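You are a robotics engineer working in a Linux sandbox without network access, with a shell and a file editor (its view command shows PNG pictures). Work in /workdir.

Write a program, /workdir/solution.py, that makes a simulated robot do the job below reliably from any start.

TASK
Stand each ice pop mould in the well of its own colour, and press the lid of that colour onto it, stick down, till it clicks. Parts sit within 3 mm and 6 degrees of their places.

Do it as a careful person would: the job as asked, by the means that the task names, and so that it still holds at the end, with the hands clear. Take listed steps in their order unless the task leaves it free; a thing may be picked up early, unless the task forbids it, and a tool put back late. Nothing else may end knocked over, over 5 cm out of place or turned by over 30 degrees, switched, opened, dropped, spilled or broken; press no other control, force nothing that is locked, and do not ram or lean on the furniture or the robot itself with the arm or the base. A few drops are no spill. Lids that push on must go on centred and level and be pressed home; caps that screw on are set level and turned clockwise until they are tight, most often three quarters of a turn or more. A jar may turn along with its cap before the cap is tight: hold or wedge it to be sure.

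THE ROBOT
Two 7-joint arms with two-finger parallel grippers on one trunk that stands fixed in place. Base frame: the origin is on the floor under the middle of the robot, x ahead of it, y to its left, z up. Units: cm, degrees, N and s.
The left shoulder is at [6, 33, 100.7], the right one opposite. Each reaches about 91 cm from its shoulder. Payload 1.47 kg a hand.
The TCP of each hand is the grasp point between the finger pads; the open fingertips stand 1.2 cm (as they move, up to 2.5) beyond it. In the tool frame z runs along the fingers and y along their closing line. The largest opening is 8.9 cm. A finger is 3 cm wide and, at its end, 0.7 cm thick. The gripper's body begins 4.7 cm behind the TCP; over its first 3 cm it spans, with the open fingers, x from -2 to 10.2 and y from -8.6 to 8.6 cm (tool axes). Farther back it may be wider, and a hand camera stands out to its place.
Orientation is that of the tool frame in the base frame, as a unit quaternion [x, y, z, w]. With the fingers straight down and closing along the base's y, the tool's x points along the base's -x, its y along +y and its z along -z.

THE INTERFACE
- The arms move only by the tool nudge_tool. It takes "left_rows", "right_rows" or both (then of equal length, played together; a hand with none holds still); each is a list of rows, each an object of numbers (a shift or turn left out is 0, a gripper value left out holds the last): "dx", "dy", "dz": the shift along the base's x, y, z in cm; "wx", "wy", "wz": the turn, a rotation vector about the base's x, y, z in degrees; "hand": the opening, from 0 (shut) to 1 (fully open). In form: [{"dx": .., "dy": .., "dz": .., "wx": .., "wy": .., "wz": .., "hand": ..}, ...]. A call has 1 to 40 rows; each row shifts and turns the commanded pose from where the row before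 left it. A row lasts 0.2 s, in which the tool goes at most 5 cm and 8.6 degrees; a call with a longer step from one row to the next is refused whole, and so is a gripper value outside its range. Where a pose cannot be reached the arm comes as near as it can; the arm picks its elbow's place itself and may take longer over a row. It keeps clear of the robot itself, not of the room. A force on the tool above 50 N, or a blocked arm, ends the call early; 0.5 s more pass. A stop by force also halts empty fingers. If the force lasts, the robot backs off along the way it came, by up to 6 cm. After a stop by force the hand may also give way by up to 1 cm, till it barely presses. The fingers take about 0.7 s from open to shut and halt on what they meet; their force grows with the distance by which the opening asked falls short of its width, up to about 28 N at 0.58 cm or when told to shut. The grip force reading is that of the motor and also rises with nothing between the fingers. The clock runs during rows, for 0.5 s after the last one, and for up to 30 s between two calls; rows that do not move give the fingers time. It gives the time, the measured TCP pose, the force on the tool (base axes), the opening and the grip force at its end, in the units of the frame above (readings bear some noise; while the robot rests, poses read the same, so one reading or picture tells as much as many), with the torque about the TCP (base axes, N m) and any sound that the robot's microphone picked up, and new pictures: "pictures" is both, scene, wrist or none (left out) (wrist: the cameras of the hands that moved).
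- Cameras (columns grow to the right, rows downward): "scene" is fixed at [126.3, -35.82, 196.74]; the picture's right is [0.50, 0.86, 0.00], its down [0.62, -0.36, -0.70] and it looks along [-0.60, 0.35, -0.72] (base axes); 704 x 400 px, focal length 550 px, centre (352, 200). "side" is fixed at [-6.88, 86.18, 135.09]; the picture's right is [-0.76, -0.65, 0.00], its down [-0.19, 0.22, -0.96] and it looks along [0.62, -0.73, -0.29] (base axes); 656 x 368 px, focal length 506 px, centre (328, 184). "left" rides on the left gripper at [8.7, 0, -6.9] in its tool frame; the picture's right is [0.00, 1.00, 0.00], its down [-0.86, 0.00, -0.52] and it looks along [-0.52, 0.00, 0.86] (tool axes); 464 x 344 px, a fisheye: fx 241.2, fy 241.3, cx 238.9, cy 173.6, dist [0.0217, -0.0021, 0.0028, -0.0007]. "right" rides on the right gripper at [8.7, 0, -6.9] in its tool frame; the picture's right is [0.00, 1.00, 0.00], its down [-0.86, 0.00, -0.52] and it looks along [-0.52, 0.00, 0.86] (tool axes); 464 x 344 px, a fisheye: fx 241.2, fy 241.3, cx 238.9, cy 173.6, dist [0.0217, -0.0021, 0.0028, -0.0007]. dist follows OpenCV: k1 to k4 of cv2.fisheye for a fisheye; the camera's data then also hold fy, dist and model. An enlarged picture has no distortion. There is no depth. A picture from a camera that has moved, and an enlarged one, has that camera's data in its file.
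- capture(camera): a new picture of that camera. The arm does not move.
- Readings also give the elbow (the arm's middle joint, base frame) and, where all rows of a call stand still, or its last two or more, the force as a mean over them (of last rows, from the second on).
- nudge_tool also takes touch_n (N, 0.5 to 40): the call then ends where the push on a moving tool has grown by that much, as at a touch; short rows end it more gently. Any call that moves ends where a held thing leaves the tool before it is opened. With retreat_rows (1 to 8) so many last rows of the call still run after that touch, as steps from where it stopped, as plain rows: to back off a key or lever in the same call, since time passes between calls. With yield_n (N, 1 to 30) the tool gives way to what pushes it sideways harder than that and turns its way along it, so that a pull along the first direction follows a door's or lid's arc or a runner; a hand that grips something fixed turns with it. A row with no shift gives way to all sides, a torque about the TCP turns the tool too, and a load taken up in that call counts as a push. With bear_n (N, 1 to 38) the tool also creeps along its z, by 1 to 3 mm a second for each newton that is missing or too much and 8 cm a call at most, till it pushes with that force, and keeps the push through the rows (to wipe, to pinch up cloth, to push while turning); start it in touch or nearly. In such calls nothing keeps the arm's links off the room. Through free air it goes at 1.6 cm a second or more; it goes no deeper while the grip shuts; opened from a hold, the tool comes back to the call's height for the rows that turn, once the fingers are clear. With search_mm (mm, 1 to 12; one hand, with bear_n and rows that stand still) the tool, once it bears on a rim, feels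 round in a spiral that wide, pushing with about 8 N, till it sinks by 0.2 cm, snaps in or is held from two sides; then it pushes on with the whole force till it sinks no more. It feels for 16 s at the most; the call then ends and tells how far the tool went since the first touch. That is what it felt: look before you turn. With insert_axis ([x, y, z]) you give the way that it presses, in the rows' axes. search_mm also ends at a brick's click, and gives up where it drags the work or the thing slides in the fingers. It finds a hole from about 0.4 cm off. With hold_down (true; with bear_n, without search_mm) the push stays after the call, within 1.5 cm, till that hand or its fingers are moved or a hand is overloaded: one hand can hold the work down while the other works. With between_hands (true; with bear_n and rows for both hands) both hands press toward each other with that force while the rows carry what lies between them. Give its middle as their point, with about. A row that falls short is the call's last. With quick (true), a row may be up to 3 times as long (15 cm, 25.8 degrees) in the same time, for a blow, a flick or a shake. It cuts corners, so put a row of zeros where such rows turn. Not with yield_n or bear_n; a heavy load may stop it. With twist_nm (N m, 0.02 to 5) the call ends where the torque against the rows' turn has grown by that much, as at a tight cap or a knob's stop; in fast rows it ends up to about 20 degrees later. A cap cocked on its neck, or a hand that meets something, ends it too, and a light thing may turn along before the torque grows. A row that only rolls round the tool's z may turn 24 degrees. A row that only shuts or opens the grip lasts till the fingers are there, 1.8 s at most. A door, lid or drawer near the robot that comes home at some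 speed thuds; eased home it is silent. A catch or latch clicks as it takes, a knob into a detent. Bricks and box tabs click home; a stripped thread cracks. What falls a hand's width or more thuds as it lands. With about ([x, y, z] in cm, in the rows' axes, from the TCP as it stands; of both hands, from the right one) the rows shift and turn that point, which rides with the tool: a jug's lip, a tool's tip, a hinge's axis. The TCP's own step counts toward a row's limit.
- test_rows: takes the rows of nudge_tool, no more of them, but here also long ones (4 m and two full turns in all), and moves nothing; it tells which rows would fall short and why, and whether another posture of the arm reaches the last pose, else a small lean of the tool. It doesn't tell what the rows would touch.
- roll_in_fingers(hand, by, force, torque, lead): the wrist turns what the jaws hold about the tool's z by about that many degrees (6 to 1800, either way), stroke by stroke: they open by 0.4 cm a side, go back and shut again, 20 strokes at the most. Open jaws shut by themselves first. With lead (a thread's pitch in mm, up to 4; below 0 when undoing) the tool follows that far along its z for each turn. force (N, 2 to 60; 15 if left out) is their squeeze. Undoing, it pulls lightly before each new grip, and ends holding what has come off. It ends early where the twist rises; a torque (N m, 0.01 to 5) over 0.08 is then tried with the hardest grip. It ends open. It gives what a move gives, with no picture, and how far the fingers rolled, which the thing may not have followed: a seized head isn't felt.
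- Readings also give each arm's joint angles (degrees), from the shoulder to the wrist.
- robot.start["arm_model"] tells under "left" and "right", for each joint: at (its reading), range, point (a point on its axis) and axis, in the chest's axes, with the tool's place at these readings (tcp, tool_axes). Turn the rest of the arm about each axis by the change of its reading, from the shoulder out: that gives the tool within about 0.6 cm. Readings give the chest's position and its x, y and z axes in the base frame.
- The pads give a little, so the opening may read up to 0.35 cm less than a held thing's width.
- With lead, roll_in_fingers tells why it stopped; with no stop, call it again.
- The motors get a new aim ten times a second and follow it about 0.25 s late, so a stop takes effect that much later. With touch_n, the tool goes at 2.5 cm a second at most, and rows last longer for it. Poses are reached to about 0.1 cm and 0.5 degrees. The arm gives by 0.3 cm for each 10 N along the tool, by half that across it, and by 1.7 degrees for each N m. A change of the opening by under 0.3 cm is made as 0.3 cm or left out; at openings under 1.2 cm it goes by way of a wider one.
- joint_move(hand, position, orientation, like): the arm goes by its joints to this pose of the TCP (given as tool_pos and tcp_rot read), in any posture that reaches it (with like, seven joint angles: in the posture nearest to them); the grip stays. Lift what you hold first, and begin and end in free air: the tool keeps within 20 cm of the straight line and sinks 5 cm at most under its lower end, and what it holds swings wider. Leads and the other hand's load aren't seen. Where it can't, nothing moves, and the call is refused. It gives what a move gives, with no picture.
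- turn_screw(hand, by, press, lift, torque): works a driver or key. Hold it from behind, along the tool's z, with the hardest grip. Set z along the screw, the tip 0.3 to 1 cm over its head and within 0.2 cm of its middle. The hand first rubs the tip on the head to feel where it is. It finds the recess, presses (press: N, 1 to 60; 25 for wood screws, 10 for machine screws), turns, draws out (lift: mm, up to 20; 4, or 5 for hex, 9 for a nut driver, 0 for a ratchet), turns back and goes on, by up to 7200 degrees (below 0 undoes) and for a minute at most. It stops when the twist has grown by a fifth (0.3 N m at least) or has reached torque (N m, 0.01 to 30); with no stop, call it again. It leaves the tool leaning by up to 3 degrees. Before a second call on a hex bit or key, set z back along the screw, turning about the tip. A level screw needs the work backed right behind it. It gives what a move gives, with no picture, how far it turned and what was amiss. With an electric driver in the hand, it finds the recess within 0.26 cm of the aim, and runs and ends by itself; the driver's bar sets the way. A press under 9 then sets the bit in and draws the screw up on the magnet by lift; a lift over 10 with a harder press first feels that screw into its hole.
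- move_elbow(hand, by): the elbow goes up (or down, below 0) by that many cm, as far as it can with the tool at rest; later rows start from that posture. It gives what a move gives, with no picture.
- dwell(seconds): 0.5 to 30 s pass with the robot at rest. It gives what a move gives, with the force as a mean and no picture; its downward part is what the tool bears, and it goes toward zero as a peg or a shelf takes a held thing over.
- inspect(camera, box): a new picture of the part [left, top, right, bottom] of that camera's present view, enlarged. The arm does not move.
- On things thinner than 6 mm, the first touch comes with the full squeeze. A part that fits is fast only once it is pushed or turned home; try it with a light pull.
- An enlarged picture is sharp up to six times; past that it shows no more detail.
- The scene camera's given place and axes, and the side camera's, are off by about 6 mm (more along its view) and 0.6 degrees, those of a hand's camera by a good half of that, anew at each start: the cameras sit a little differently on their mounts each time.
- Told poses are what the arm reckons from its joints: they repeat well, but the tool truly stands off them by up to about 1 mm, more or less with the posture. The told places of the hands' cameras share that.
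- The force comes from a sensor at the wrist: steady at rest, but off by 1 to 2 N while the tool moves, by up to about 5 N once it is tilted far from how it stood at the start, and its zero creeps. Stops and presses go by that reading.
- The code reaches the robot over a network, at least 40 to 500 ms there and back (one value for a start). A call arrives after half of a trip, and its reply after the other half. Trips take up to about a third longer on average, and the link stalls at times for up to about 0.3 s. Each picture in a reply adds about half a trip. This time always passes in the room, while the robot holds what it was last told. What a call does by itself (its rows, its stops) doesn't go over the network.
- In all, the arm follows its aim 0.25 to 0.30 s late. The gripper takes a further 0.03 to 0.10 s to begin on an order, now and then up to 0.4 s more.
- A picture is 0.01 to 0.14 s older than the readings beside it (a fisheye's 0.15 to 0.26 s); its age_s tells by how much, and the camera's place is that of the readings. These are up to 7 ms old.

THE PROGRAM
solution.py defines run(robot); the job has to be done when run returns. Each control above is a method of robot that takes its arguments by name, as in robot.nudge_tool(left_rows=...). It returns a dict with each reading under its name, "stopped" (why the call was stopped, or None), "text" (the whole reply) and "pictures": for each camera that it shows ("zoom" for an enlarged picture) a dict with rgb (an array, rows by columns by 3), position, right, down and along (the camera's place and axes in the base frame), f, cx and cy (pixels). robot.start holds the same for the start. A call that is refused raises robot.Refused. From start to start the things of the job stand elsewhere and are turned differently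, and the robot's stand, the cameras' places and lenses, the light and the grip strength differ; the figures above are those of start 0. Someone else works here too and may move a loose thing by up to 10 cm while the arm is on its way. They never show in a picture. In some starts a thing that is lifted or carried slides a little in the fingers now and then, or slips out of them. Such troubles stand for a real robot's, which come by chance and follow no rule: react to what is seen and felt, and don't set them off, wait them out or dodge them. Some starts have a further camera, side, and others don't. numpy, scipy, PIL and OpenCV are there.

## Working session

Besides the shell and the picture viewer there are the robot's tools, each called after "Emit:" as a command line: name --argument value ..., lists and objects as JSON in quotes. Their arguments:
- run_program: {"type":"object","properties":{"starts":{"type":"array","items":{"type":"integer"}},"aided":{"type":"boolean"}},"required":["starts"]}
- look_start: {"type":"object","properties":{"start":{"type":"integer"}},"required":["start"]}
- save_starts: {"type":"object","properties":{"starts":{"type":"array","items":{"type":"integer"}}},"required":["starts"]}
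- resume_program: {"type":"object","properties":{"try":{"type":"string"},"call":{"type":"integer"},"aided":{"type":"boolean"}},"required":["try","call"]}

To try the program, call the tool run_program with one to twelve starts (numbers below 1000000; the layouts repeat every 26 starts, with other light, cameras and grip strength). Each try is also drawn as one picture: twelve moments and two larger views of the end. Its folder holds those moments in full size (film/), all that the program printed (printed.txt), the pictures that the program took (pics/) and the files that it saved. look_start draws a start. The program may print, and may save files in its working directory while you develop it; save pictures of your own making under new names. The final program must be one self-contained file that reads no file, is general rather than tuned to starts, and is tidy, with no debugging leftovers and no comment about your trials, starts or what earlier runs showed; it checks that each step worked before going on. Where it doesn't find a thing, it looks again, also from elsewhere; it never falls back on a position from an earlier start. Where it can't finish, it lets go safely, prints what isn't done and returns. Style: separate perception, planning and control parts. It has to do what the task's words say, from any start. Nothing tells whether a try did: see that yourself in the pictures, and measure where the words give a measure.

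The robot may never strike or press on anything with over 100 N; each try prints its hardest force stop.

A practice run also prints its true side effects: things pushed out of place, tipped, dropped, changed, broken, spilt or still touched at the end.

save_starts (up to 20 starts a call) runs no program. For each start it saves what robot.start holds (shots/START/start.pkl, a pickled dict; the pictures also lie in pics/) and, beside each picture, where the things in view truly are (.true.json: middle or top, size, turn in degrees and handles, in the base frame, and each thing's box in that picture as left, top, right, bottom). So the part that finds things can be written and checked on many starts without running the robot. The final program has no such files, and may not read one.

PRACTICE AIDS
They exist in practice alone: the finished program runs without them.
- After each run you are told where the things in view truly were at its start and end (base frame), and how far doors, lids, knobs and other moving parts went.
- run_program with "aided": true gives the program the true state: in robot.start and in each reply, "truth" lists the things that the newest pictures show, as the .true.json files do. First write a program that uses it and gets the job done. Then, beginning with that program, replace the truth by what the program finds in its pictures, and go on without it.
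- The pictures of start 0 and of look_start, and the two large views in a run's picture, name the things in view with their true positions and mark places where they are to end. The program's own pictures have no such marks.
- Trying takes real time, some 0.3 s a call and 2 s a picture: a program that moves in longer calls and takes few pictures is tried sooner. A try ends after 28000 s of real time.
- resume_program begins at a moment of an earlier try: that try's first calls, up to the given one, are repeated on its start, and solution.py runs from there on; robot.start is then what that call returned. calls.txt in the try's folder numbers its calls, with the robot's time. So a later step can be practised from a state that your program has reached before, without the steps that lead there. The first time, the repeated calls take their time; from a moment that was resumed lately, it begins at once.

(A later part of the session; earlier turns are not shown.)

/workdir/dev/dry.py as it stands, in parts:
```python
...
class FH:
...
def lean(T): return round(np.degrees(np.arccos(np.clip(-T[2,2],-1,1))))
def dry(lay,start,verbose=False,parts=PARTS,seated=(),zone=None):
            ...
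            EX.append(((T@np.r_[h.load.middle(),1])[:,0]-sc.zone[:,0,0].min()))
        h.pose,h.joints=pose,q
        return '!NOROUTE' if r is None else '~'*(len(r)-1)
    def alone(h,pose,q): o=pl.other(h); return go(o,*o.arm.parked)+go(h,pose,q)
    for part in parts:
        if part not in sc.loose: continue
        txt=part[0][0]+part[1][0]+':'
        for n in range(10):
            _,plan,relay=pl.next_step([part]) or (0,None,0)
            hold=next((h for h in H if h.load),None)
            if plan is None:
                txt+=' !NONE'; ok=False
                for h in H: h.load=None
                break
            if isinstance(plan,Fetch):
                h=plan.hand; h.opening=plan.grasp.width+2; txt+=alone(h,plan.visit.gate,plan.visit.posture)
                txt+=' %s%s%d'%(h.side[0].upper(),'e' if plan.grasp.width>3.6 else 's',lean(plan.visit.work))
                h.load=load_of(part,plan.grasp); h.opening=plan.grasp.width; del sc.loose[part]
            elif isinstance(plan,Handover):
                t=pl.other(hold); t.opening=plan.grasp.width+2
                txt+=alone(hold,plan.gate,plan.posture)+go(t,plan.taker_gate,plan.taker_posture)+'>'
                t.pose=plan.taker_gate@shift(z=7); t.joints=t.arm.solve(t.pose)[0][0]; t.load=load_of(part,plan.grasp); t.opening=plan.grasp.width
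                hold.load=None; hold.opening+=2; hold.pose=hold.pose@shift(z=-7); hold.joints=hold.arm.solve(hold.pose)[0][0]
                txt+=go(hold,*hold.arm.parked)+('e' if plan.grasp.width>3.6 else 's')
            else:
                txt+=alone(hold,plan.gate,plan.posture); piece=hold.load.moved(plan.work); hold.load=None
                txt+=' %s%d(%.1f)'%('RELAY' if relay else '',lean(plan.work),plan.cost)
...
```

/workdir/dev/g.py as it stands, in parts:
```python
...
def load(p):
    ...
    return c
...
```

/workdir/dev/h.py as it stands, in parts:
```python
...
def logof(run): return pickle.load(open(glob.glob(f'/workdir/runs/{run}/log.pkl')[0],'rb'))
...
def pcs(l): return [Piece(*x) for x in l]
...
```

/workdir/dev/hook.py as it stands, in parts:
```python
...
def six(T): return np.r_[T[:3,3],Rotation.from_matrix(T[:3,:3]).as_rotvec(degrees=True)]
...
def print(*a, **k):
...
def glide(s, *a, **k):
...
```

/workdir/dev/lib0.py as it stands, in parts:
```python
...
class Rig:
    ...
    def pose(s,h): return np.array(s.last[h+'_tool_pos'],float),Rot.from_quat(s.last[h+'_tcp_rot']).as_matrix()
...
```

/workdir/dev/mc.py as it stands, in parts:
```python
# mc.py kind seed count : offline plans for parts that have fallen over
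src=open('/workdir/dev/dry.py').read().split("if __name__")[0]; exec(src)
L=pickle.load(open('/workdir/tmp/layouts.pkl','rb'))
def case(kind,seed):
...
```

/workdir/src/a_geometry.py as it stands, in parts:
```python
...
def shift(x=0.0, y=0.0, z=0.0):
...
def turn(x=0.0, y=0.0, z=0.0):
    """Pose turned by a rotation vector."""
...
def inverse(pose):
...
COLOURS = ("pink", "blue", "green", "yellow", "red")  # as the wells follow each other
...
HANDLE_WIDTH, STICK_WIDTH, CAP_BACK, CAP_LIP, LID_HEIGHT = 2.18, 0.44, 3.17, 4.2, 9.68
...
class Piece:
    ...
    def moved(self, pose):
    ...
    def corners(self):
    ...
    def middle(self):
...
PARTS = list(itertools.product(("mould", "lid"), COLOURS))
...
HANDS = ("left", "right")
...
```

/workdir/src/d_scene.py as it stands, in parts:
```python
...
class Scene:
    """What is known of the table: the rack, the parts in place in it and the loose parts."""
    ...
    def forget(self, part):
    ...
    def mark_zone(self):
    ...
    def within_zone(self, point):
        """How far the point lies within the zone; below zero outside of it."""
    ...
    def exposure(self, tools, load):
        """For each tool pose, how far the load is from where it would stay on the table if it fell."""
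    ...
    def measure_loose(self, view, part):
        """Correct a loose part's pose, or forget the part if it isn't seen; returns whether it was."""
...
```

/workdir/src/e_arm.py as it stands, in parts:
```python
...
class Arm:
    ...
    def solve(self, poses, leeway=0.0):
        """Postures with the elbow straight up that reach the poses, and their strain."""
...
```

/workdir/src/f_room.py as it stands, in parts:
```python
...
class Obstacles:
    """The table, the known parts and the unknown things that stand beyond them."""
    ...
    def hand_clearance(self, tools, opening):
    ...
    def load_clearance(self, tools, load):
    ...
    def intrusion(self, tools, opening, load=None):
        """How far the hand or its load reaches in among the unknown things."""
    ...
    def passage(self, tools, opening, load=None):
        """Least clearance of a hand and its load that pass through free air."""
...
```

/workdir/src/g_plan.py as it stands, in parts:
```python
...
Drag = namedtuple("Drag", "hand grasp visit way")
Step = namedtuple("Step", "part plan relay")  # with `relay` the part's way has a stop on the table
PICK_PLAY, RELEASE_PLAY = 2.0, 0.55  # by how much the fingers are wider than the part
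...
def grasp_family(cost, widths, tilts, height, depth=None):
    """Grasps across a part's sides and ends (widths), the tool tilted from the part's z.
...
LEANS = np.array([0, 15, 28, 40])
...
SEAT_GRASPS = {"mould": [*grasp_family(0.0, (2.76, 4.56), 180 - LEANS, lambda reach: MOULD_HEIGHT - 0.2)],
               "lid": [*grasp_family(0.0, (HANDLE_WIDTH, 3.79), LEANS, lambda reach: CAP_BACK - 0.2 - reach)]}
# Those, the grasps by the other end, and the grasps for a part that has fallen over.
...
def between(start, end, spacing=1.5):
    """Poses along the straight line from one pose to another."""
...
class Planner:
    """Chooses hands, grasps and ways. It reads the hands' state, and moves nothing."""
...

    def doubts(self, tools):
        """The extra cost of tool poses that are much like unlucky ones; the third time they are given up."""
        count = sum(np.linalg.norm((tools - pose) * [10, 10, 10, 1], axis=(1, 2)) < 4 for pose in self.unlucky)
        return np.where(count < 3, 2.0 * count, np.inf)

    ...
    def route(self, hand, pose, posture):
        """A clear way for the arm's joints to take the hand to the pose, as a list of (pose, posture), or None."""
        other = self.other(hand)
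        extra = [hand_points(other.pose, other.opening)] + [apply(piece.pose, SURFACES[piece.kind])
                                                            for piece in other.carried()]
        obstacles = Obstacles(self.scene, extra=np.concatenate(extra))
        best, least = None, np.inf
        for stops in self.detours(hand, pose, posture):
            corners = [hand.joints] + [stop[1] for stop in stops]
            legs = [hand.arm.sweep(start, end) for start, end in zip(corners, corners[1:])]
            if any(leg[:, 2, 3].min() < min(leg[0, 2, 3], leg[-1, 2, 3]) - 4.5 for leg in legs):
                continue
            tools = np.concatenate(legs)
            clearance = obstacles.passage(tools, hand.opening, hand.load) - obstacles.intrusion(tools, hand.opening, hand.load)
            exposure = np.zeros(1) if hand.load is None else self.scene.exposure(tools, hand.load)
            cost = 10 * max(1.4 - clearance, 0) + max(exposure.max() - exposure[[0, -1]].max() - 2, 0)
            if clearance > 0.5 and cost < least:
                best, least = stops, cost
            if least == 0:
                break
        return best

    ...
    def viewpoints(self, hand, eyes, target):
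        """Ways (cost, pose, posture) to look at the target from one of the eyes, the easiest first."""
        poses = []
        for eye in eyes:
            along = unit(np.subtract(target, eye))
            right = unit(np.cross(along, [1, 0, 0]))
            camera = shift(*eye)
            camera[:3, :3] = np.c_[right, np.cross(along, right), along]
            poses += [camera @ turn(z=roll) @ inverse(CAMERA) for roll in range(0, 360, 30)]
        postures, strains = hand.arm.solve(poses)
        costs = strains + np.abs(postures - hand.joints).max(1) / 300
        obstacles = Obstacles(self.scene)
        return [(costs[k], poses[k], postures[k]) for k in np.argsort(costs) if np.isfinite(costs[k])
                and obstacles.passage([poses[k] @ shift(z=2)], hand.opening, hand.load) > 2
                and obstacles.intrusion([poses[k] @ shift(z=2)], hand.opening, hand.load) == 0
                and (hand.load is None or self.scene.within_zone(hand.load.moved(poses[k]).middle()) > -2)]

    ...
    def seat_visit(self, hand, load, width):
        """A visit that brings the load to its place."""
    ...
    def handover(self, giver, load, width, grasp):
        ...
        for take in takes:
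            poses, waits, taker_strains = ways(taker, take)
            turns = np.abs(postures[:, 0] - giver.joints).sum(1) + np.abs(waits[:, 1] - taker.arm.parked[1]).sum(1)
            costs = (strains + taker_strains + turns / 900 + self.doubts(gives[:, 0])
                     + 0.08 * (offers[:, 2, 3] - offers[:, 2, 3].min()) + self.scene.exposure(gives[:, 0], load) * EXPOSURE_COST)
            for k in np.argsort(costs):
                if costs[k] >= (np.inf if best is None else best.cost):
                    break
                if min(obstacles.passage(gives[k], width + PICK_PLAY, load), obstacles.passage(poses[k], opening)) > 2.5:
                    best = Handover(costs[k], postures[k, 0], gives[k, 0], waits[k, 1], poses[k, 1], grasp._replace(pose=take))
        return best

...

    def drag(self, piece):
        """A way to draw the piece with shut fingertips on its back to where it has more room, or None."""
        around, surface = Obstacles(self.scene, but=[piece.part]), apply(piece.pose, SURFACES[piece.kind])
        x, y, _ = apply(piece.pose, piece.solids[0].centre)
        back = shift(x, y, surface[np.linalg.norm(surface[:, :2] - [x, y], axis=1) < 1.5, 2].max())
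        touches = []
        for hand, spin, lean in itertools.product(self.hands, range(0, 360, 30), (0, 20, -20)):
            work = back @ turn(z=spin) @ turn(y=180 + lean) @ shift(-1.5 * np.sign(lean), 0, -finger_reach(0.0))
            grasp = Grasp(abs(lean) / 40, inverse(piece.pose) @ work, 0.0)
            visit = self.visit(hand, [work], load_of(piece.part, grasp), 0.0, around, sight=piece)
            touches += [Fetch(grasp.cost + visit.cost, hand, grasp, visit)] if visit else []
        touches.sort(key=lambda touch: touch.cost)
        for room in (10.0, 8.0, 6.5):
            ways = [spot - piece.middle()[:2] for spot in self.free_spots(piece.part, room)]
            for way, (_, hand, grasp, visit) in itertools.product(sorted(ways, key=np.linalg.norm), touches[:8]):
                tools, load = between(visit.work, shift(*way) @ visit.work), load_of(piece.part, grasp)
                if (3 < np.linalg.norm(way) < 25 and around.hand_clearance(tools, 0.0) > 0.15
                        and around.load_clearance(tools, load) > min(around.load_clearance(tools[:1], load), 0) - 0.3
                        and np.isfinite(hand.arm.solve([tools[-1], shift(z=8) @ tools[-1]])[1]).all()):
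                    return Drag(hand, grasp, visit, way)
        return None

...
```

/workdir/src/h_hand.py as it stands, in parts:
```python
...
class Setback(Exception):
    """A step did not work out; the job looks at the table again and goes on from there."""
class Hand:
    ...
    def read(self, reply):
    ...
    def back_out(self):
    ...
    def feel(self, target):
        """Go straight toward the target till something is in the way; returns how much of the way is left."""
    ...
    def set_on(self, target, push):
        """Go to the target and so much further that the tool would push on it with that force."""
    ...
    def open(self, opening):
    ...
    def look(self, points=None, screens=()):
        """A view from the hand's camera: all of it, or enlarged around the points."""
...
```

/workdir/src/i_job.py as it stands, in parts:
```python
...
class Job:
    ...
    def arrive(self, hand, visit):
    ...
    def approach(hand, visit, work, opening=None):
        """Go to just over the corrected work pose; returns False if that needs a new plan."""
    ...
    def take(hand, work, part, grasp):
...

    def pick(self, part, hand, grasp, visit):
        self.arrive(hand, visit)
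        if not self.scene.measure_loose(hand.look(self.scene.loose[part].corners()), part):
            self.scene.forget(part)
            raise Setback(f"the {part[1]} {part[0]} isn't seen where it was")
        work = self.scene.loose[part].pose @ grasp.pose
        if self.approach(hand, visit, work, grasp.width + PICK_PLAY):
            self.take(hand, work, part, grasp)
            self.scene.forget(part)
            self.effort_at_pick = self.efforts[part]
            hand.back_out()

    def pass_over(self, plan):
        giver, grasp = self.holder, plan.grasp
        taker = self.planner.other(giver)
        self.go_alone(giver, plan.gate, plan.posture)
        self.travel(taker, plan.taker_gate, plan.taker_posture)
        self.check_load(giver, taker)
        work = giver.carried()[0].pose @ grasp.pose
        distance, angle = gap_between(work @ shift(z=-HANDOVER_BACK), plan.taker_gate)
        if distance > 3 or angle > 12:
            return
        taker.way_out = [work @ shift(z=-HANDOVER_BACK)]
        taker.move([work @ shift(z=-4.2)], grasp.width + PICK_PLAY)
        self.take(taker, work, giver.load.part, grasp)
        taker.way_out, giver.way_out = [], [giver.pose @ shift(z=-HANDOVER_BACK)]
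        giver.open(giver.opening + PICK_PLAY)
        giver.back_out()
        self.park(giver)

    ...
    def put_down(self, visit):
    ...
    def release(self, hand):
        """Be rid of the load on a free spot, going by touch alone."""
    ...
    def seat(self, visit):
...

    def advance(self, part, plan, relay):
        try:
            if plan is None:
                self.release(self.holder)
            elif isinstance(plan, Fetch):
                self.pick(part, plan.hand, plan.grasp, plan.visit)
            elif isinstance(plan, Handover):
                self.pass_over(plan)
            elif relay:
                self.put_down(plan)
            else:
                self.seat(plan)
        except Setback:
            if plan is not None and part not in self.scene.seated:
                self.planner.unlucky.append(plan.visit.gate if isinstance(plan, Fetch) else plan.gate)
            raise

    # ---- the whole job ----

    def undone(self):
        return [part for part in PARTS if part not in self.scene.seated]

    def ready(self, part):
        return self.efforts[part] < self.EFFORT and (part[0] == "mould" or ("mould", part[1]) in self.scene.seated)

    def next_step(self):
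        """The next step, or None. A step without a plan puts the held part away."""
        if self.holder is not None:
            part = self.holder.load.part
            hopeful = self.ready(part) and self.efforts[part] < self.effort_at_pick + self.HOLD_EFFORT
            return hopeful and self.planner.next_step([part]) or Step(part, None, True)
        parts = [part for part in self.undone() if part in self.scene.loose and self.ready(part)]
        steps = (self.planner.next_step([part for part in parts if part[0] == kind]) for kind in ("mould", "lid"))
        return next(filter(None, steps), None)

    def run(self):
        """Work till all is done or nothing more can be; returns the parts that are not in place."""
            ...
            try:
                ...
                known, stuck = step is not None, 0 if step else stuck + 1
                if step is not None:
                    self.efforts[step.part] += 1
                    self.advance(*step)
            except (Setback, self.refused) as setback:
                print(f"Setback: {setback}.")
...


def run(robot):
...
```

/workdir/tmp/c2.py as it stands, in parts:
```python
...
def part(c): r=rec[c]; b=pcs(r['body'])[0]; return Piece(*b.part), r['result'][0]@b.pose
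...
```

```bash
cd /workdir; python - <<'E'
p='src/f_room.py'; s=open(p).read()
s+='''
    def headroom(self, tools, opening, load=None):
        """The same, with regard to the unknown things as well."""
        return self.passage(tools, opening, load) - self.intrusion(tools, opening, load)
'''
open(p,'w').write(s)
p='src/g_plan.py'; s=open(p).read()
s=s.replace("clearance = obstacles.passage(tools, hand.opening, hand.load) - obstacles.intrusion(tools, hand.opening, hand.load)","clearance = obstacles.headroom(tools, hand.opening, hand.load)")
s=s.replace('''                and obstacles.passage([poses[k] @ shift(z=2)], hand.opening, hand.load) > 2
                and obstacles.intrusion([poses[k] @ shift(z=2)], hand.opening, hand.load) == 0
                and (hand.load is None or self.scene.within_zone(hand.load.moved(poses[k]).middle()) > -2)]''','''                and obstacles.headroom([poses[k] @ shift(z=2)], hand.opening, hand.load) > 2
                and (hand.load is None or self.scene.exposure(poses[k], hand.load) < 8)]''')
s=s.replace("min(obstacles.passage(gives[k], width + PICK_PLAY, load), obstacles.passage(poses[k], opening)) > 2.5","min(obstacles.headroom(gives[k], width + PICK_PLAY, load), obstacles.headroom(poses[k], opening)) > 2.5")
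open(p,'w').write(s)

p='src/i_job.py'; s=open(p).read()
a=s.index("    def pick(self"); b=s.index("    def pass_over")
s=s[:a]+'''    def reach_for(self, part, hand, grasp, visit, opening):
        """Go to just over the loose part. Returns the tool's pose for the grasp, or None for a new plan."""
        self.arrive(hand, visit)
        if not self.scene.measure_loose(hand.look(self.scene.loose[part].corners()), part):
            raise Setback(f"the {part[1]} {part[0]} isn't seen where it was")
        work = self.scene.loose[part].pose @ grasp.pose
        return work if self.approach(hand, visit, work, opening) else None

    def pick(self, part, hand, grasp, visit):
        work = self.reach_for(part, hand, grasp, visit, grasp.width + PICK_PLAY)
        if work is not None:
            self.take(hand, work, part, grasp)
            self.scene.forget(part)
            self.effort_at_pick = self.efforts[part]
            hand.back_out()

    def drag(self, part, hand, grasp, visit, way):
        work = self.reach_for(part, hand, grasp, visit, 0.0)
        if work is not None:
            hand.open(0.0)
            if not 0 < hand.feel(shift(z=-0.7) @ work) < 1.5:
                raise Setback(f"the fingertips didn't come down on the {part[1]} {part[0]}")
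            hand.set_on(hand.measured, np.array([0, 0, -5.0]))
            hand.way_out = [shift(*way, 8) @ work]
            hand.glide([shift(*way) @ hand.pose], 0.8)
            self.scene.loose[part] = self.scene.loose[part].moved(shift(*way))
            hand.back_out()

'''+s[b:]
a=s.index("    def advance(self"); b=s.index("    # ---- the whole job")
s=s[:a]+'''    def advance(self, part, plan, relay):
        try:
            if plan is None:
                self.release(self.holder)
            elif isinstance(plan, Fetch):
                self.pick(part, plan.hand, plan.grasp, plan.visit)
            elif isinstance(plan, Drag):
                self.drag(part, *plan)
            elif isinstance(plan, Handover):
                self.pass_over(plan)
            elif relay:
                self.put_down(plan)
            else:
                self.seat(plan)
        except Setback:
            if plan is not None and part not in self.scene.seated:
                self.planner.blame(plan)
            raise

'''+s[b:]
a=s.index("        parts = [part for part in self.undone() if part in self.scene.loose"); b=s.index("    def run(self):")
s=s[:a]+'''        parts = sorted((part for part in self.undone() if part in self.scene.loose and self.ready(part)), key=self.turn)
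        steps = (self.planner.next_step(list(group)) for _, group in itertools.groupby(parts, self.turn))
        return next(filter(None, itertools.chain(steps, map(self.planner.make_room, parts))), None)

'''+s[b:]
s=s.replace('''    def next_step(self):
        """The next step, or None.''','''    def turn(self, part):
        """Moulds go before lids, and a part that gives trouble waits for the others."""
        return self.efforts[part] // 5 + 1.5 * (part[0] == "lid")

    def next_step(self):
        """The next step, or None.''')
s=s.replace('''                if step is not None:
                    self.efforts[step.part] += 1
                    self.advance(*step)
''','''                if step is None:
                    self.planner.unlucky.clear()
                else:
                    self.efforts[step.part] += 1
                    self.advance(*step)
''')
open(p,'w').write(s)

p='src/g_plan.py'; s=open(p).read()
s=s.replace('''    def doubts(self, tools):
''','''    def blame(self, plan):
        visit = getattr(plan, "visit", plan)
        self.unlucky += [visit.gate, visit.work] if isinstance(visit, Visit) else [plan.gate]

    def doubts(self, tools):
''')
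s=s.replace('''    def drag(self, piece):
        """A way to draw the piece with shut fingertips on its back to where it has more room, or None."""
''','''    def make_room(self, part):
        """A step that draws a fallen part, with shut fingertips on its back, to where it has room; or None."""
        piece = self.scene.loose[part]
        if abs(piece.pose[2, 2]) > 0.9:
            return None
''')
s=s.replace("return Drag(hand, grasp, visit, way)","return Step(part, Drag(hand, grasp, visit, way), True)")
open(p,'w').write(s)

p='dev/dry.py'; s=open(p).read()
s=s.replace("_,plan,relay=pl.next_step([part]) or (0,None,0)","_,plan,relay=pl.next_step([part]) or (part in sc.loose and pl.make_room(part)) or (0,None,0)")
s=s.replace("            elif isinstance(plan,Handover):","""            elif isinstance(plan,Drag):
                h=plan.hand; txt+=alone(h,plan.visit.gate,plan.visit.posture)+' DRAG%s'%plan.way.round(); sc.loose[part]=sc.loose[part].moved(shift(*plan.way))
            elif isinstance(plan,Handover):""")
open(p,'w').write(s)
E
export OMP_NUM_THREADS=1; (timeout 575 python dev/mc.py mould 0 60 > tmp/o1.txt 2>&1 & timeout 575 python dev/mc.py lid 100 60 > tmp/o2.txt 2>&1; wait); cat tmp/o1.txt; echo; cat tmp/o2.txt
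```

```text
0 17 rest 1 [76. 18.] dir -157 5s my: Le18>e~ 0(0.3)
1 9 rest 3 [65. 43.] dir 22 5s mg: Le15~>s~ 28(0.8)
2 16 rest 1 [60. -6.] dir 126 5s mb: Re18>e~ 15(0.4)
3 16 rest 1 [ 62. -25.] dir -56 3s mp: Re22>e~ 28(0.2)
4 14 rest 1 [53.  8.] dir 129 3s mr: Le2>e~ 0(0.4)
5 13 rest 2 [46. 36.] dir -71 3s mr: Ls2>s~ 0(1.0)
6 8 rest 1 [60. 20.] dir -95 4s mg: Le22>e 15(0.2)
7 18 rest 2 [49. 32.] dir 18 3s my: Ls18>s~~ 15(0.9)
8 14 rest 3 [51. 26.] dir -137 5s mb: Ls15~>e~ 0(0.2)
9 8 rest 1 [48. 19.] dir 168 3s mr: Le18>e~ 0(0.2)
10 15 rest 1 [42.  9.] dir 95 5s mr: Re2>e 0(0.2)
11 2 rest 1 [71. 39.] dir -37 2s mp: Le22>e~ 40(0.6)
12 12 rest 2 [68. 19.] dir 36 2s mb: Ls22>e~ 0(0.5)
13 17 rest 2 [70. -5.] dir -62 3s mr: Ls22>e~ 0(0.2)
14 3 rest 1 [60. 31.] dir 141 3s mr: Le2>~e 28(0.6)
15 18 rest 2 [46. 39.] dir 116 4s my: Ls22>e 15(0.1)
16 10 rest 1 [73. 23.] dir 134 5s mg: Le18>e 15(0.1)
17 14 rest 1 [44.  6.] dir -13 3s mr: Le2>e~ 0(0.4)
18 17 rest 2 [56. 27.] dir -101 5s mb: Ls18>s~ 15(0.9)
19 11 rest 2 [57.  8.] dir 22 3s mg: Ls22>e 15(0.1)
20 17 rest 1 [62. 29.] dir 57 5s mb: Le22>~e~ 15(0.3)
21 6 rest 1 [47. 21.] dir 137 4s my: Le18>e~ 0(0.2)
22 15 rest 1 [67. 22.] dir 75 7s mb: Le22>e~ 0(0.2)
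23 0 rest 1 [54. 37.] dir 145 5s my: Le22>e 15(0.6)
24 7 rest 1 [ 65. -25.] dir 166 25s mb: DRAG[2. 6.] Re2>s~~~ 28(1.1)
25 10 rest 1 [46. 21.] dir -89 5s mp: Le2>e~ 28(0.2)
26 17 rest 1 [ 74. -18.] dir -157 4s mg: Re18>e~ 28(0.5)
27 0 rest 1 [55. 38.] dir -115 6s my: Le22>e 15(0.6)
28 13 rest 2 [52. 34.] dir -72 3s mr: Ls22>e 0(0.4)
29 18 rest 1 [43. 28.] dir -43 6s mp: Le2>e~ 0(0.2)
30 2 rest 1 [63. 35.] dir -168 3s mb: Le2>~e 28(0.3)
31 10 rest 1 [55. 12.] dir 154 3s mr: Le18>e~ 0(0.1)
32 17 rest 1 [61. 14.] dir 157 5s mp: Le18>e~ 15(0.5)
33 17 rest 1 [ 68. -15.] dir -3 6s mg: Re2>e 28(0.5)
34 1 rest 2 [ 44. -38.] dir 84 6s mp: Rs22>e~ 0(0.3)
35 2 rest 1 [66. 26.] dir -55 4s mb: Le22>e~ 28(0.4)
36 7 rest 1 [61. 11.] dir 156 4s mp: Le18>e 0(0.3)
37 3 rest 2 [72. 27.] dir 25 4s my: Ls22>e 28(0.3)
38 4 rest 1 [80. -4.] dir 89 11s mg: DRAG[-14.  -2.] Re22>e~ 0(0.2)
39 19 rest 1 [75. 33.] dir 119 3s mg: Le18>~e~ 15(0.4)
40 11 rest 2 [ 63. -25.] dir 15 6s my: !NONE
41 13 rest 2 [59. 44.] dir -144 3s mr: Ls18>s~ 0(1.0)
42 1 rest 1 [ 62. -30.] dir -167 3s my: Re2>e 15(0.3)
43 10 rest 1 [68. 31.] dir 121 6s my: Le18>e 0(0.1)
44 13 rest 1 [59. 21.] dir -32 4s mp: Le22>e~ 28(0.4)
45 18 rest 1 [46.  6.] dir 94 9s mg: Re22>e 0(0.1)
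46 10 rest 1 [57. 26.] dir -114 4s mr: Le22>e~ 0(0.1)
47 1 rest 2 [ 49. -28.] dir -102 6s my: Rs18~>s!NOROUTE 28(1.3)
48 2 rest 1 [46. 30.] dir 145 5s mb: Le22>e~ 28(0.4)
49 0 rest 1 [57. 26.] dir 146 7s mb: Le22>e 15(0.4)
50 15 rest 2 [45. 25.] dir -5 5s my: Ls2>s 0(0.8)
51 7 rest 1 [61.  9.] dir -167 4s mr: Le18>e~ 0(0.6)
52 19 rest 1 [61. 13.] dir 108 5s my: Le2>e~~ 15(0.5)
53 15 rest 2 [42. 31.] dir -52 6s mp: Ls2>s~ 15(0.8)
54 6 rest 1 [76. 10.] dir -59 5s mb: Le22>s~ 15(0.8)
55 19 rest 2 [65. 34.] dir 87 4s mr: Ls22~>e~ 15(0.4)
56 7 rest 1 [73. 10.] dir 106 5s my: Le18~>e~ 0(0.2)
57 1 rest 1 [ 41. -28.] dir -104 6s my: Re2>e~~ 15(0.3)
58 10 rest 2 [51. 27.] dir -146 6s mb: Ls22>e~ 15(0.1)
59 15 rest 2 [42.  0.] dir -100 9s mg: Ls2>s 0(0.8)
bad 2

100 15 rest 2 [ 52. -18.] dir -99 9s lr: Re35>s~ 15(0.4)
101 6 rest 1 [ 66. -26.] dir 16 4s lr: Rs32>e 15(0.3)
102 8 rest 2 [ 58. -38.] dir 157 3s lp: Re15>s~ 15(0.8)
103 11 rest 1 [ 59. -31.] dir 148 4s lb: Re8>s 28(1.4)
104 14 rest 2 [ 59. -20.] dir 45 5s lr: Re15>s~ 15(0.8)
105 5 rest 4 [ 49. -28.] dir 110 5s ly: Rs42 28(0.8)
106 10 rest 1 [ 72. -10.] dir -103 4s lr: Rs28>e~ 15(0.3)
107 2 rest 2 [45. -9.] dir 87 5s ly: Re15>s~ 15(0.8)
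108 0 rest 2 [67. -3.] dir -4 22s lr: Re5 RELAY32(0.6) Rs32~>e~ 0(0.3)
109 11 rest 3 [ 63. -46.] dir 126 4s lg: Rs49~>s~ 28(0.9)
110 11 rest 2 [ 69. -38.] dir -4 2s lr: Rs0>s 28(1.1)
111 9 rest 1 [ 46. -31.] dir -174 3s lp: Re8>s~ 28(0.9)
112 3 rest 3 [ 55. -21.] dir -62 7s lp: Ls33~>e~ 15(0.5)
113 5 rest 1 [ 57. -41.] dir 75 7s lp: Rs28~>s~ 28(0.9)
114 3 rest 1 [62. -8.] dir 95 9s ly: Rs32~>e~ 0(0.4)
115 12 rest 2 [ 47. -21.] dir -90 8s ly: Rs0~>e~~~ 40(0.9)
116 4 rest 4 [ 71. -42.] dir 93 8s lp: Rs40~>e 28(0.7)
117 2 rest 1 [ 60. -13.] dir 95 6s lr: Re12>s 15(0.9)
118 7 rest 4 [ 64. -26.] dir 101 5s lr: Rs55~ 15(0.6)
119 8 rest 3 [ 75. -27.] dir -178 4s lr: Rs27>s 15(2.0)
120 6 rest 1 [65. -9.] dir 118 7s lr: Rs2>e~ 15(0.3)
121 5 rest 1 [ 57. -32.] dir 124 6s ly: Ls28~>s 15(0.6)
122 17 rest 1 [ 68. -26.] dir -154 6s lr: Rs2>s~~~ 40(2.8)
123 0 rest 1 [ 56. -21.] dir 10 9s ly: Rs2>e~ 0(0.3)
124 17 rest 3 [ 66. -27.] dir 146 9s ly: Rs3>s~~~ 28(1.9)
125 9 rest 2 [49. -5.] dir -54 5s lr:~ Re35>s 15(0.9)
126 6 rest 4 [ 60. -37.] dir -46 6s lp: Rs55 15(1.9)
127 10 rest 1 [ 47. -22.] dir 24 6s lp: Rs2>s~~ 28(0.7)
128 14 rest 2 [ 41. -28.] dir -61 13s ly: Re35>s~~ 15(0.6)
129 11 rest 1 [ 63. -40.] dir -171 4s lb: Rs2>s 28(1.4)
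130 14 rest 1 [ 55. -36.] dir -179 12s lg: Rs2>s~ 15(0.7)
131 9 rest 2 [ 48. -15.] dir -61 7s ly: Re35>s~ 28(0.8)
132 17 rest 3 [ 56. -42.] dir -149 10s lp: Rs3>e 28(0.5)
133 10 rest 2 [68. -4.] dir -136 25s lr: DRAG[ -4. -10.] Re35>s~ 15(1.4)
134 15 rest 2 [ 43. -25.] dir 19 7s lr: Re35>s 15(0.4)
135 9 rest 1 [ 72. -31.] dir -10 6s lg: Re12>s 28(0.7)
136 19 rest 1 [ 67. -30.] dir -149 6s lp: Re8~ RELAY8(2.2) Ls2>~e~ 40(0.5)
137 9 rest 1 [45. -5.] dir 78 4s lr: Rs2~>s 15(0.9)
138 12 rest 3 [ 58. -37.] dir -139 7s lg: Rs7>e~~ 28(1.1)
139 8 rest 2 [ 69. -28.] dir -108 5s lg: Re35>s~ 15(0.9)
140 12 rest 2 [ 56. -23.] dir 128 6s ly: Re35~ 40(0.5)
141 7 rest 4 [ 49. -33.] dir 16 6s ly: Rs30~ 40(2.4)
142 0 rest 1 [ 51. -38.] dir -173 8s lp: Rs2>e~ 15(0.6)
143 18 rest 4 [ 53. -19.] dir 165 8s lg: Rs40>e~ 15(0.1)
144 6 rest 1 [ 55. -19.] dir 16 7s ly: Rs2>s~ 15(0.4)
145 10 rest 1 [ 62. -19.] dir -133 7s ly: Rs2>s~ 15(0.7)
146 17 rest 1 [ 67. -27.] dir -124 6s lr: Rs28>s~ 40(2.7)
147 1 rest 3 [ 57. -26.] dir -171 5s lr: Rs7>e~ 28(0.9)
148 1 rest 2 [53. 14.] dir 49 7s ly: Le35>s~ 15(0.6)
149 6 rest 1 [ 50. -33.] dir 75 8s lp: Rs28~>s~ 0(0.6)
150 10 rest 4 [ 52. -38.] dir 157 11s lp: DRAG[ 4. 14.] Ls40~>e~ 28(0.3)
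151 14 rest 1 [ 55. -51.] dir 80 12s lg: Re8>s~ 15(0.7)
152 13 rest 1 [ 63. -19.] dir 105 5s lb: Rs2>s~ 28(0.7)
153 13 rest 2 [ 71. -11.] dir 48 3s lr: Re35 40(2.5)
154 6 rest 2 [ 68. -22.] dir -123 7s lg: Re35>s~ 15(0.5)
155 2 rest 3 [ 57. -12.] dir -1 6s lb: Rs3>s 28(0.8)
156 19 rest 1 [ 65. -33.] dir 2 7s lp: Re12~ RELAY12(1.3) Ls32>e~~~ 40(0.6)
157 0 rest 4 [ 50. -15.] dir 29 9s lb: Rs20>e~ 15(0.4)
158 8 rest 3 [ 66. -28.] dir 178 5s lr: Rs3>s 15(2.0)
159 17 rest 2 [ 68. -26.] dir -94 5s lr: Re35 40(1.7)
bad 0
```

```bash
cd /workdir; cat > tmp/g1.py <<'E'
import glob,re
rows=[]
for f in sorted(glob.glob('/workdir/runs/020*/log.txt')+glob.glob('/workdir/runs/019*/log.txt')):
    cur=None
    for l in open(f):
        m=re.search(r'grip ([\d.]+) of (2.18|3.79)',l)
        if m: cur=dict(run=f.split('/')[-2],w=m[2],o=m[1],loads=[],probes=0,t=l.split()[0],lean='',slid=0)
        elif cur:
            if ' load [' in l: cur['loads'].append(' '.join(l.split('[')[1].replace(']','').split()))
            if 'PLAN' in l and 'Visit' in l: cur['lean']=' '.join(re.findall(r'\[[^\]]*\]',l)[2].split())
            if 'probe' in l: cur['probes']+=1
            if 'SLID' in l: cur['slid']+=1
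            if 'snap' in l or 'Setback' in l or 'Fetch' in l: cur['end']='snap' if 'snap' in l else l[14:60].strip(); rows.append(cur); cur=None
for r in sorted(rows,key=lambda r:r['w']): print(r['run'],r['t'],r['w'],r['o'],r['lean'],'probes',r['probes'],'slid',r['slid'],r['loads'],r['end'])
E
python tmp/g1.py
```

```text
019_start27 697.6 2.18 1.99 [ 0.24 0.09 -0.97] probes 1 slid 0 ['-0.15 0.01 -0.05 -0.02 0.04 -0.04'] snap
019_start28 1575.3 2.18 2.16 [ 0.13 -0.22 -0.97] probes 1 slid 0 ['-0.06 -0.08 0.12 0.03 -0.02 -0.14'] snap
019_start29 352.1 2.18 2.17 [-0. 0. -1.] probes 1 slid 0 ['0.06 -0.05 0.13 0.24 -0.07 0.01'] snap
019_start32 378.1 2.18 2.11 [-0. 0. -1.] probes 1 slid 0 ['-0.2 -0.05 0.06 -0.25 1.09 0.25'] snap
019_start33 302.2 2.18 2.16 [ 0.25 -0.05 -0.97] probes 1 slid 0 ['-0.14 -0.04 0.16 0.03 0.05 -0.03'] snap
019_start34 1345.9 2.18 2.12 [ 0.2 -0.16 -0.97] probes 1 slid 0 ['0.11 0.01 -0. -0.01 0.01 0.06'] snap
019_start37 421.5 2.18 2.12 [ 0.33 -0.33 -0.88] probes 2 slid 0 ['-0.16 -0.06 -0.21 -0.15 2.2 -0.24'] snap
019_start37 574.8 2.18 2.16 [ 0.33 -0.33 -0.88] probes 1 slid 0 ['-0.16 -0.04 0.03 0.01 0.02 0.17'] snap
020_start16 286.9 2.18 2.04 [ 0.25 0.03 -0.97] probes 1 slid 0 ['-0.13 0.11 0.07 -0.03 -0.04 0.25'] snap
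020_start16 343.0 2.18 2.04 [ 0.25 0.03 -0.97] probes 1 slid 0 ['-0.1 0.11 0.06 -0.06 0.05 0.2'] snap
020_start16 398.4 2.18 2.04 [ 0.25 0.03 -0.97] probes 1 slid 0 ['-0.16 0.1 0.03 0.02 -0.05 0.59'] snap
020_start16 457.7 2.18 2.01 [-0. 0. -1.] probes 0 slid 0 ['-0.13 0.1 0.01 -0.04 0.04 0.4'] snap
020_start17 233.2 2.18 2.01 [-0. -0. -1.] probes 1 slid 0 ['0.01 0.03 0.1 -0.26 -0.09 0.04'] snap
020_start17 289.1 2.18 2.01 [ 0.26 0.01 -0.97] probes 1 slid 0 ['0.02 0.01 0.04 0.01 -0.01 -0.01'] snap
020_start17 343.8 2.18 2.01 [ 0.47 0.01 -0.88] probes 5 slid 0 ['0. -0. 0.01 0. -0.02 -0.01'] snap
020_start17 412.6 2.18 2.01 [ 0.47 0.01 -0.88] probes 1 slid 0 ['-0.06 0.01 0.14 0. 0.02 -0.04'] snap
020_start17 469.3 2.18 2.01 [ 0.64 0.02 -0.77] probes 3 slid 0 ['-0.07 -0. 0.14 -0.03 -0.02 0.5'] snap
020_start18 425.2 2.18 1.99 [ 0.26 0.02 -0.97] probes 1 slid 0 ['-0.05 0.05 0.15 -0.03 0.06 0.19'] snap
020_start18 492.5 2.18 1.96 [-0. 0. -1.] probes 1 slid 0 ['0.06 0.04 -0.06 -0.03 -0.07 0.13'] snap
020_start18 562.0 2.18 1.96 [-0. 0. -1.] probes 1 slid 0 ['0.02 0.06 -0.05 -0.09 -0.02 0.17'] snap
020_start18 652.6 2.18 1.96 [-0. 0. -1.] probes 1 slid 0 ['0.01 0.06 0.04 -0.12 -0.07 0.15'] snap
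020_start18 882.7 2.18 1.99 [ 0.26 0.02 -0.97] probes 2 slid 0 ['-0.01 0.03 0.02 0.03 -0.04 0.11'] snap
020_start38 443.4 2.18 2.00 [ 0.01 -0.26 -0.97] probes 0 slid 0 ['-0.04 -0. -0.03 -0. 0.01 -0.12'] snap
020_start38 504.0 2.18 2.00 [ 0.02 -0.47 -0.88] probes 1 slid 0 ['-0.07 -0.01 0.23 0. -0.01 0.02'] snap
020_start39 244.8 2.18 2.04 [ 0.27 -0.38 -0.88] probes 1 slid 0 ['-0.02 0.05 0.09 -0. 0.01 0.05'] snap
020_start39 301.9 2.18 2.04 [ 0.27 -0.38 -0.88] probes 2 slid 0 ['-0.12 0.05 0.16 -0.01 0. 0.06'] snap
020_start39 363.2 2.18 1.99 [ 0.15 -0.21 -0.97] probes 1 slid 0 ['-0.11 0.07 -0.02 -0.04 -0.01 0.21'] snap
020_start39 424.7 2.18 1.99 [ 0.15 -0.21 -0.97] probes 2 slid 0 ['-0.19 0.06 0.05 -0.04 -0.01 0.04'] snap
020_start39 489.5 2.18 1.99 [ 0.15 -0.21 -0.97] probes 2 slid 0 ['-0.03 0.06 -0.03 -0.03 -0.01 0.16'] snap
020_start40 269.1 2.18 1.99 [ 0.46 -0.06 -0.88] probes 1 slid 0 ['-0.11 -0.03 0.02 0.01 0.03 0.1'] snap
020_start40 332.4 2.18 1.99 [ 0.26 -0.03 -0.97] probes 1 slid 0 ['-0.07 -0.04 0.07 0.02 -0.01 -0.01'] snap
020_start40 395.9 2.18 1.99 [ 0.26 -0.03 -0.97] probes 1 slid 0 ['-0.13 -0.07 0.14 0.03 -0.01 0.47'] snap
020_start40 466.7 2.18 1.99 [-0. 0. -1.] probes 1 slid 0 ['-0.11 -0.02 -0.02 -0.11 0.04 -0.34'] snap
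020_start40 528.6 2.18 1.99 [-0. 0. -1.] probes 1 slid 0 ['-0.07 -0.03 0.02 -0. 0.04 -0.32'] snap
020_start41 356.2 2.18 2.13 [-0. 0. -1.] probes 1 slid 0 ['-0. -0.01 0.03 0.14 -0.04 0.06'] snap
020_start41 411.4 2.18 1.98 [-0. 0. -1.] probes 4 slid 0 ['-0.05 0.05 0. -0.06 -0.12 -0.02'] snap
020_start41 479.0 2.18 2.13 [-0. 0. -1.] probes 1 slid 0 ['0. -0.01 0.04 0.17 -0.06 0.14'] snap
020_start41 535.1 2.18 2.01 [ 0.2 0.16 -0.97] probes 1 slid 0 ['-0.02 0.02 -0.05 0.11 0.02 -0.43'] snap
020_start42 358.9 2.18 1.99 [ 0.26 0.03 -0.97] probes 2 slid 0 ['-0.05 -0.03 -0.02 -0. -0.04 -0.05'] snap
020_start42 429.6 2.18 1.99 [ 0.26 0.03 -0.97] probes 3 slid 0 ['-0.04 -0.03 0.07 0.01 -0.06 -0.11'] snap
020_start42 503.2 2.18 1.99 [ 0.26 0.03 -0.97] probes 1 slid 0 ['-0.01 -0.02 0. -0.03 -0.09 0.1'] snap
020_start42 577.5 2.18 1.99 [-0. 0. -1.] probes 1 slid 0 ['0.06 0. -0.05 -0.16 0.03 -0.04'] snap
020_start43 257.3 2.18 1.95 [-0. 0. -1.] probes 1 slid 0 ['-0.07 -0.04 0.01 -0.03 -0.06 -0.15'] snap
020_start43 315.8 2.18 1.99 [ 0.26 0.01 -0.97] probes 1 slid 0 ['0.04 -0.04 0.05 0.02 -0.02 -0.07'] snap
020_start43 376.1 2.18 1.99 [ 0.47 0.02 -0.88] probes 1 slid 0 ['-0.01 -0.08 0.06 0.69 -0.28 2.06'] snap
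020_start43 437.9 2.18 1.99 [ 0.47 0.02 -0.88] probes 1 slid 0 ['-0.02 -0.03 0.05 0.01 -0.03 0.11'] snap
020_start43 497.3 2.18 1.99 [ 0.64 0.03 -0.77] probes 1 slid 0 ['-0.02 -0.04 0.03 -0. -0.01 -0.32'] snap
020_start44 243.4 2.18 2.00 [ 0.26 0.02 -0.97] probes 2 slid 0 ['-0.09 0.02 0.03 -0.01 -0.01 -0.02'] snap
020_start44 303.2 2.18 1.97 [ 0.26 0.02 -0.97] probes 2 slid 0 ['-0.06 0.01 -0. 0.01 -0.02 0.02'] snap
020_start44 374.0 2.18 1.97 [-0. -0. -1.] probes 1 slid 0 ['0.06 0. -0.05 -0.05 -0. -0.05'] snap
020_start44 432.8 2.18 1.97 [-0. -0. -1.] probes 1 slid 0 ['-0. 0. -0.04 -0. 0.02 -0.04'] snap
020_start44 495.9 2.18 1.97 [-0. -0. -1.] probes 1 slid 0 ['-0.06 0.02 -0.01 -0.13 -0.06 0.01'] snap
020_start16 230.2 3.79 3.64 [ 0.06 -0.46 -0.88] probes 1 slid 0 ['-0.11 0.09 0.12 -0.02 -0.02 -0.12'] snap
020_start19 323.8 3.79 3.60 [ 0.64 -0.1 -0.77] probes 1 slid 0 ['-0.1 0.04 0.11 0. 0.02 -0.55'] snap
020_start19 378.0 3.79 3.64 [ 0.47 -0.07 -0.88] probes 1 slid 0 ['-0.06 0.01 0.18 0. -0.02 -0.5'] snap
020_start19 438.8 3.79 3.64 [ 0.47 -0.07 -0.88] probes 1 slid 0 ['0.09 0.02 0.08 -0.01 0. -0.37'] snap
020_start19 494.9 3.79 3.60 [ 0.26 -0.04 -0.97] probes 1 slid 0 ['-0.11 0.03 0.06 -0. -0.21 -0.25'] snap
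020_start19 584.1 3.79 3.60 [ 0.64 -0.1 -0.77] probes 1 slid 0 ['-0.05 0. 0.12 0.01 0.04 -0.22'] snap
020_start38 567.3 3.79 3.60 [ 0.47 0.02 -0.89] probes 1 slid 0 ['0.07 -0.04 -0.03 0.62 4.5 -0.95'] snap
020_start38 630.6 3.79 3.60 [ 0.64 0.03 -0.77] probes 1 slid 0 ['-0.14 0. 0.13 0.02 0.02 -0.43'] snap
020_start38 794.5 3.79 3.60 [ 0.47 0.02 -0.89] probes 1 slid 0 ['-0.25 0.01 0.2 -0.01 -0.03 -0.04'] snap
020_start41 250.7 3.79 3.65 [ 0.16 -0.2 -0.97] probes 3 slid 0 ['-0.09 0.03 0.05 0. -0.25 -0.08'] snap
020_start42 286.9 3.79 3.57 [ 0.06 -0.46 -0.88] probes 1 slid 0 ['-0.05 -0. 0. 0. -0.06 0.28'] snap
020_start45 361.5 3.79 3.60 [ 0.63 -0.11 -0.77] probes 1 slid 0 ['-0.1 0. 0.29 0.01 0.02 -0.19'] snap
020_start45 424.1 3.79 3.60 [ 0.46 -0.08 -0.88] probes 0 slid 0 ['-0.14 -0. 0.12 -0.09 6.36 0.09'] AN ('lid', 'green') Fetch  1.72 left 3.79 [62.
020_start45 524.6 3.79 3.52 [ 0.25 -0.04 -0.97] probes 1 slid 0 ['-0.06 -0.06 0.12 0.03 -0.32 0.59'] snap
020_start45 585.4 3.79 3.60 [ 0.46 -0.08 -0.88] probes 1 slid 0 ['-0.12 -0. 0.12 -0.14 3.47 -0.25'] snap
020_start45 653.9 3.79 3.60 [ 0.25 -0.04 -0.97] probes 1 slid 0 ['0.05 -0.01 0.14 0.03 0.21 0.11'] snap
```

```bash
cd /workdir; python - <<'E'
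p='src/g_plan.py'; s=open(p).read()
s=s.replace('''               "lid": [*grasp_family(0.0, (HANDLE_WIDTH, 3.79), LEANS, lambda reach: CAP_BACK - 0.2 - reach)]}''','''               "lid": [*grasp_family(0.0, (HANDLE_WIDTH, None), LEANS, lambda reach: CAP_BACK - 0.2 - reach),
                       *grasp_family(0.8, (None, 3.79), LEANS, lambda reach: CAP_BACK - 0.2 - reach)]}''')
open(p,'w').write(s)
E
cat > tmp/r2.py <<'E'
src=open('/workdir/dev/dry.py').read().split("if __name__")[0]; exec(src)
R=logof('020_start45'); P=[r for r in R if r['what']=='parts']; start=pickle.load(open('/workdir/shots/19/start.pkl','rb'))
sc=Scene(); sc.rack=P[0]['rack']; sc.loose={p.part:p for p in pcs(P[0]['loose'])}; sc.mark_zone()
for p in [('mould',c) for c in COLOURS]+[('lid','blue')]: sc.seated.add(p); del sc.loose[p]
del sc.loose['lid','green']
r=[r for r in R if r['what']=='measure' and r['views'][0]['call']==70][0]
load=pcs(r['body'])[0].moved(inverse(r['pose'])@r['result'][0]); print(six(load.pose))
H=[FH(start,s) for s in HANDS]; pl=Planner(sc,H); h=H[0]; h.load=load; h.opening=3.6
seat=sc.seat(load.part); around=Obstacles(sc, but=[load.part, ("well", load.colour), ("mould", load.colour), ("rack", None)])
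for spin in (0,180):
    w=seat.pose@turn(z=spin)@inverse(load.pose); q,s=h.arm.solve([w,shift(z=7)@w,shift(z=12)@w]); print(spin,lean(w),q.round(),s,around.hand_clearance(between(shift(z=7)@w,w),3.6+RELEASE_PLAY),around.load_clearance(between(shift(z=7)@w,w),load))
print(pl.seat_visit(h,load,3.6))
E
OMP_NUM_THREADS=1 python tmp/r2.py; cat > tmp/r3.py <<'E'
src=open('/workdir/dev/mc.py').read().rsplit("if __name__",1)[0]; exec(src)
for kind,seed in (('mould',40),('mould',47)):
    i,lay,part,seated,zone,r=case(kind,seed); print(part,six(lay[part]),six(lay['rack'])); print([ (p,lay[p][:2,3].round()) for p in PARTS if p not in seated])
E
OMP_NUM_THREADS=1 python tmp/r3.py
```

```text
[ -0.1   -0.     0.02  16.92 -17.03 -88.72]
0 22 [[ 37.  43.   0.  51. -11.  67.  29.]
 [ 37.  58.   0.  30. -10.  89.  26.]
 [ 37.  61.   0.  30. -10. 105.  23.]] [0.41  inf  inf] 0.9346714369741225 0.9099999999999957
180 22 [[  25.  117.    0.   30.   54.  183. -104.]
 [  24.  112.    0.   30.   64.  184.  -93.]
 [  24.  109.    0.   30.   67.  184.  -90.]] [inf inf inf] 1.6800104518678913 0.9099999999999953
None
('mould', 'yellow') [  58.98  -26.46   92.   -116.93  -15.64 -121.09] [ 64.13 -13.53  90.     0.     0.   -42.08]
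[(('mould', 'yellow'), array([ 59., -26.])), (('lid', 'pink'), array([ 59., -47.])), (('lid', 'blue'), array([ 55., -34.])), (('lid', 'green'), array([ 62., -40.])), (('lid', 'yellow'), array([72.,  8.])), (('lid', 'red'), array([ 70., -30.]))]
('mould', 'yellow') [ 49.65 -23.84  92.    59.11 -72.91  61.21] [  46.39  -11.54   90.     -0.     -0.   -158.63]
[(('mould', 'yellow'), array([ 50., -24.])), (('lid', 'pink'), array([62., -8.])), (('lid', 'blue'), array([ 55., -37.])), (('lid', 'green'), array([ 63., -36.])), (('lid', 'yellow'), array([54., 24.])), (('lid', 'red'), array([ 62., -20.]))]
```

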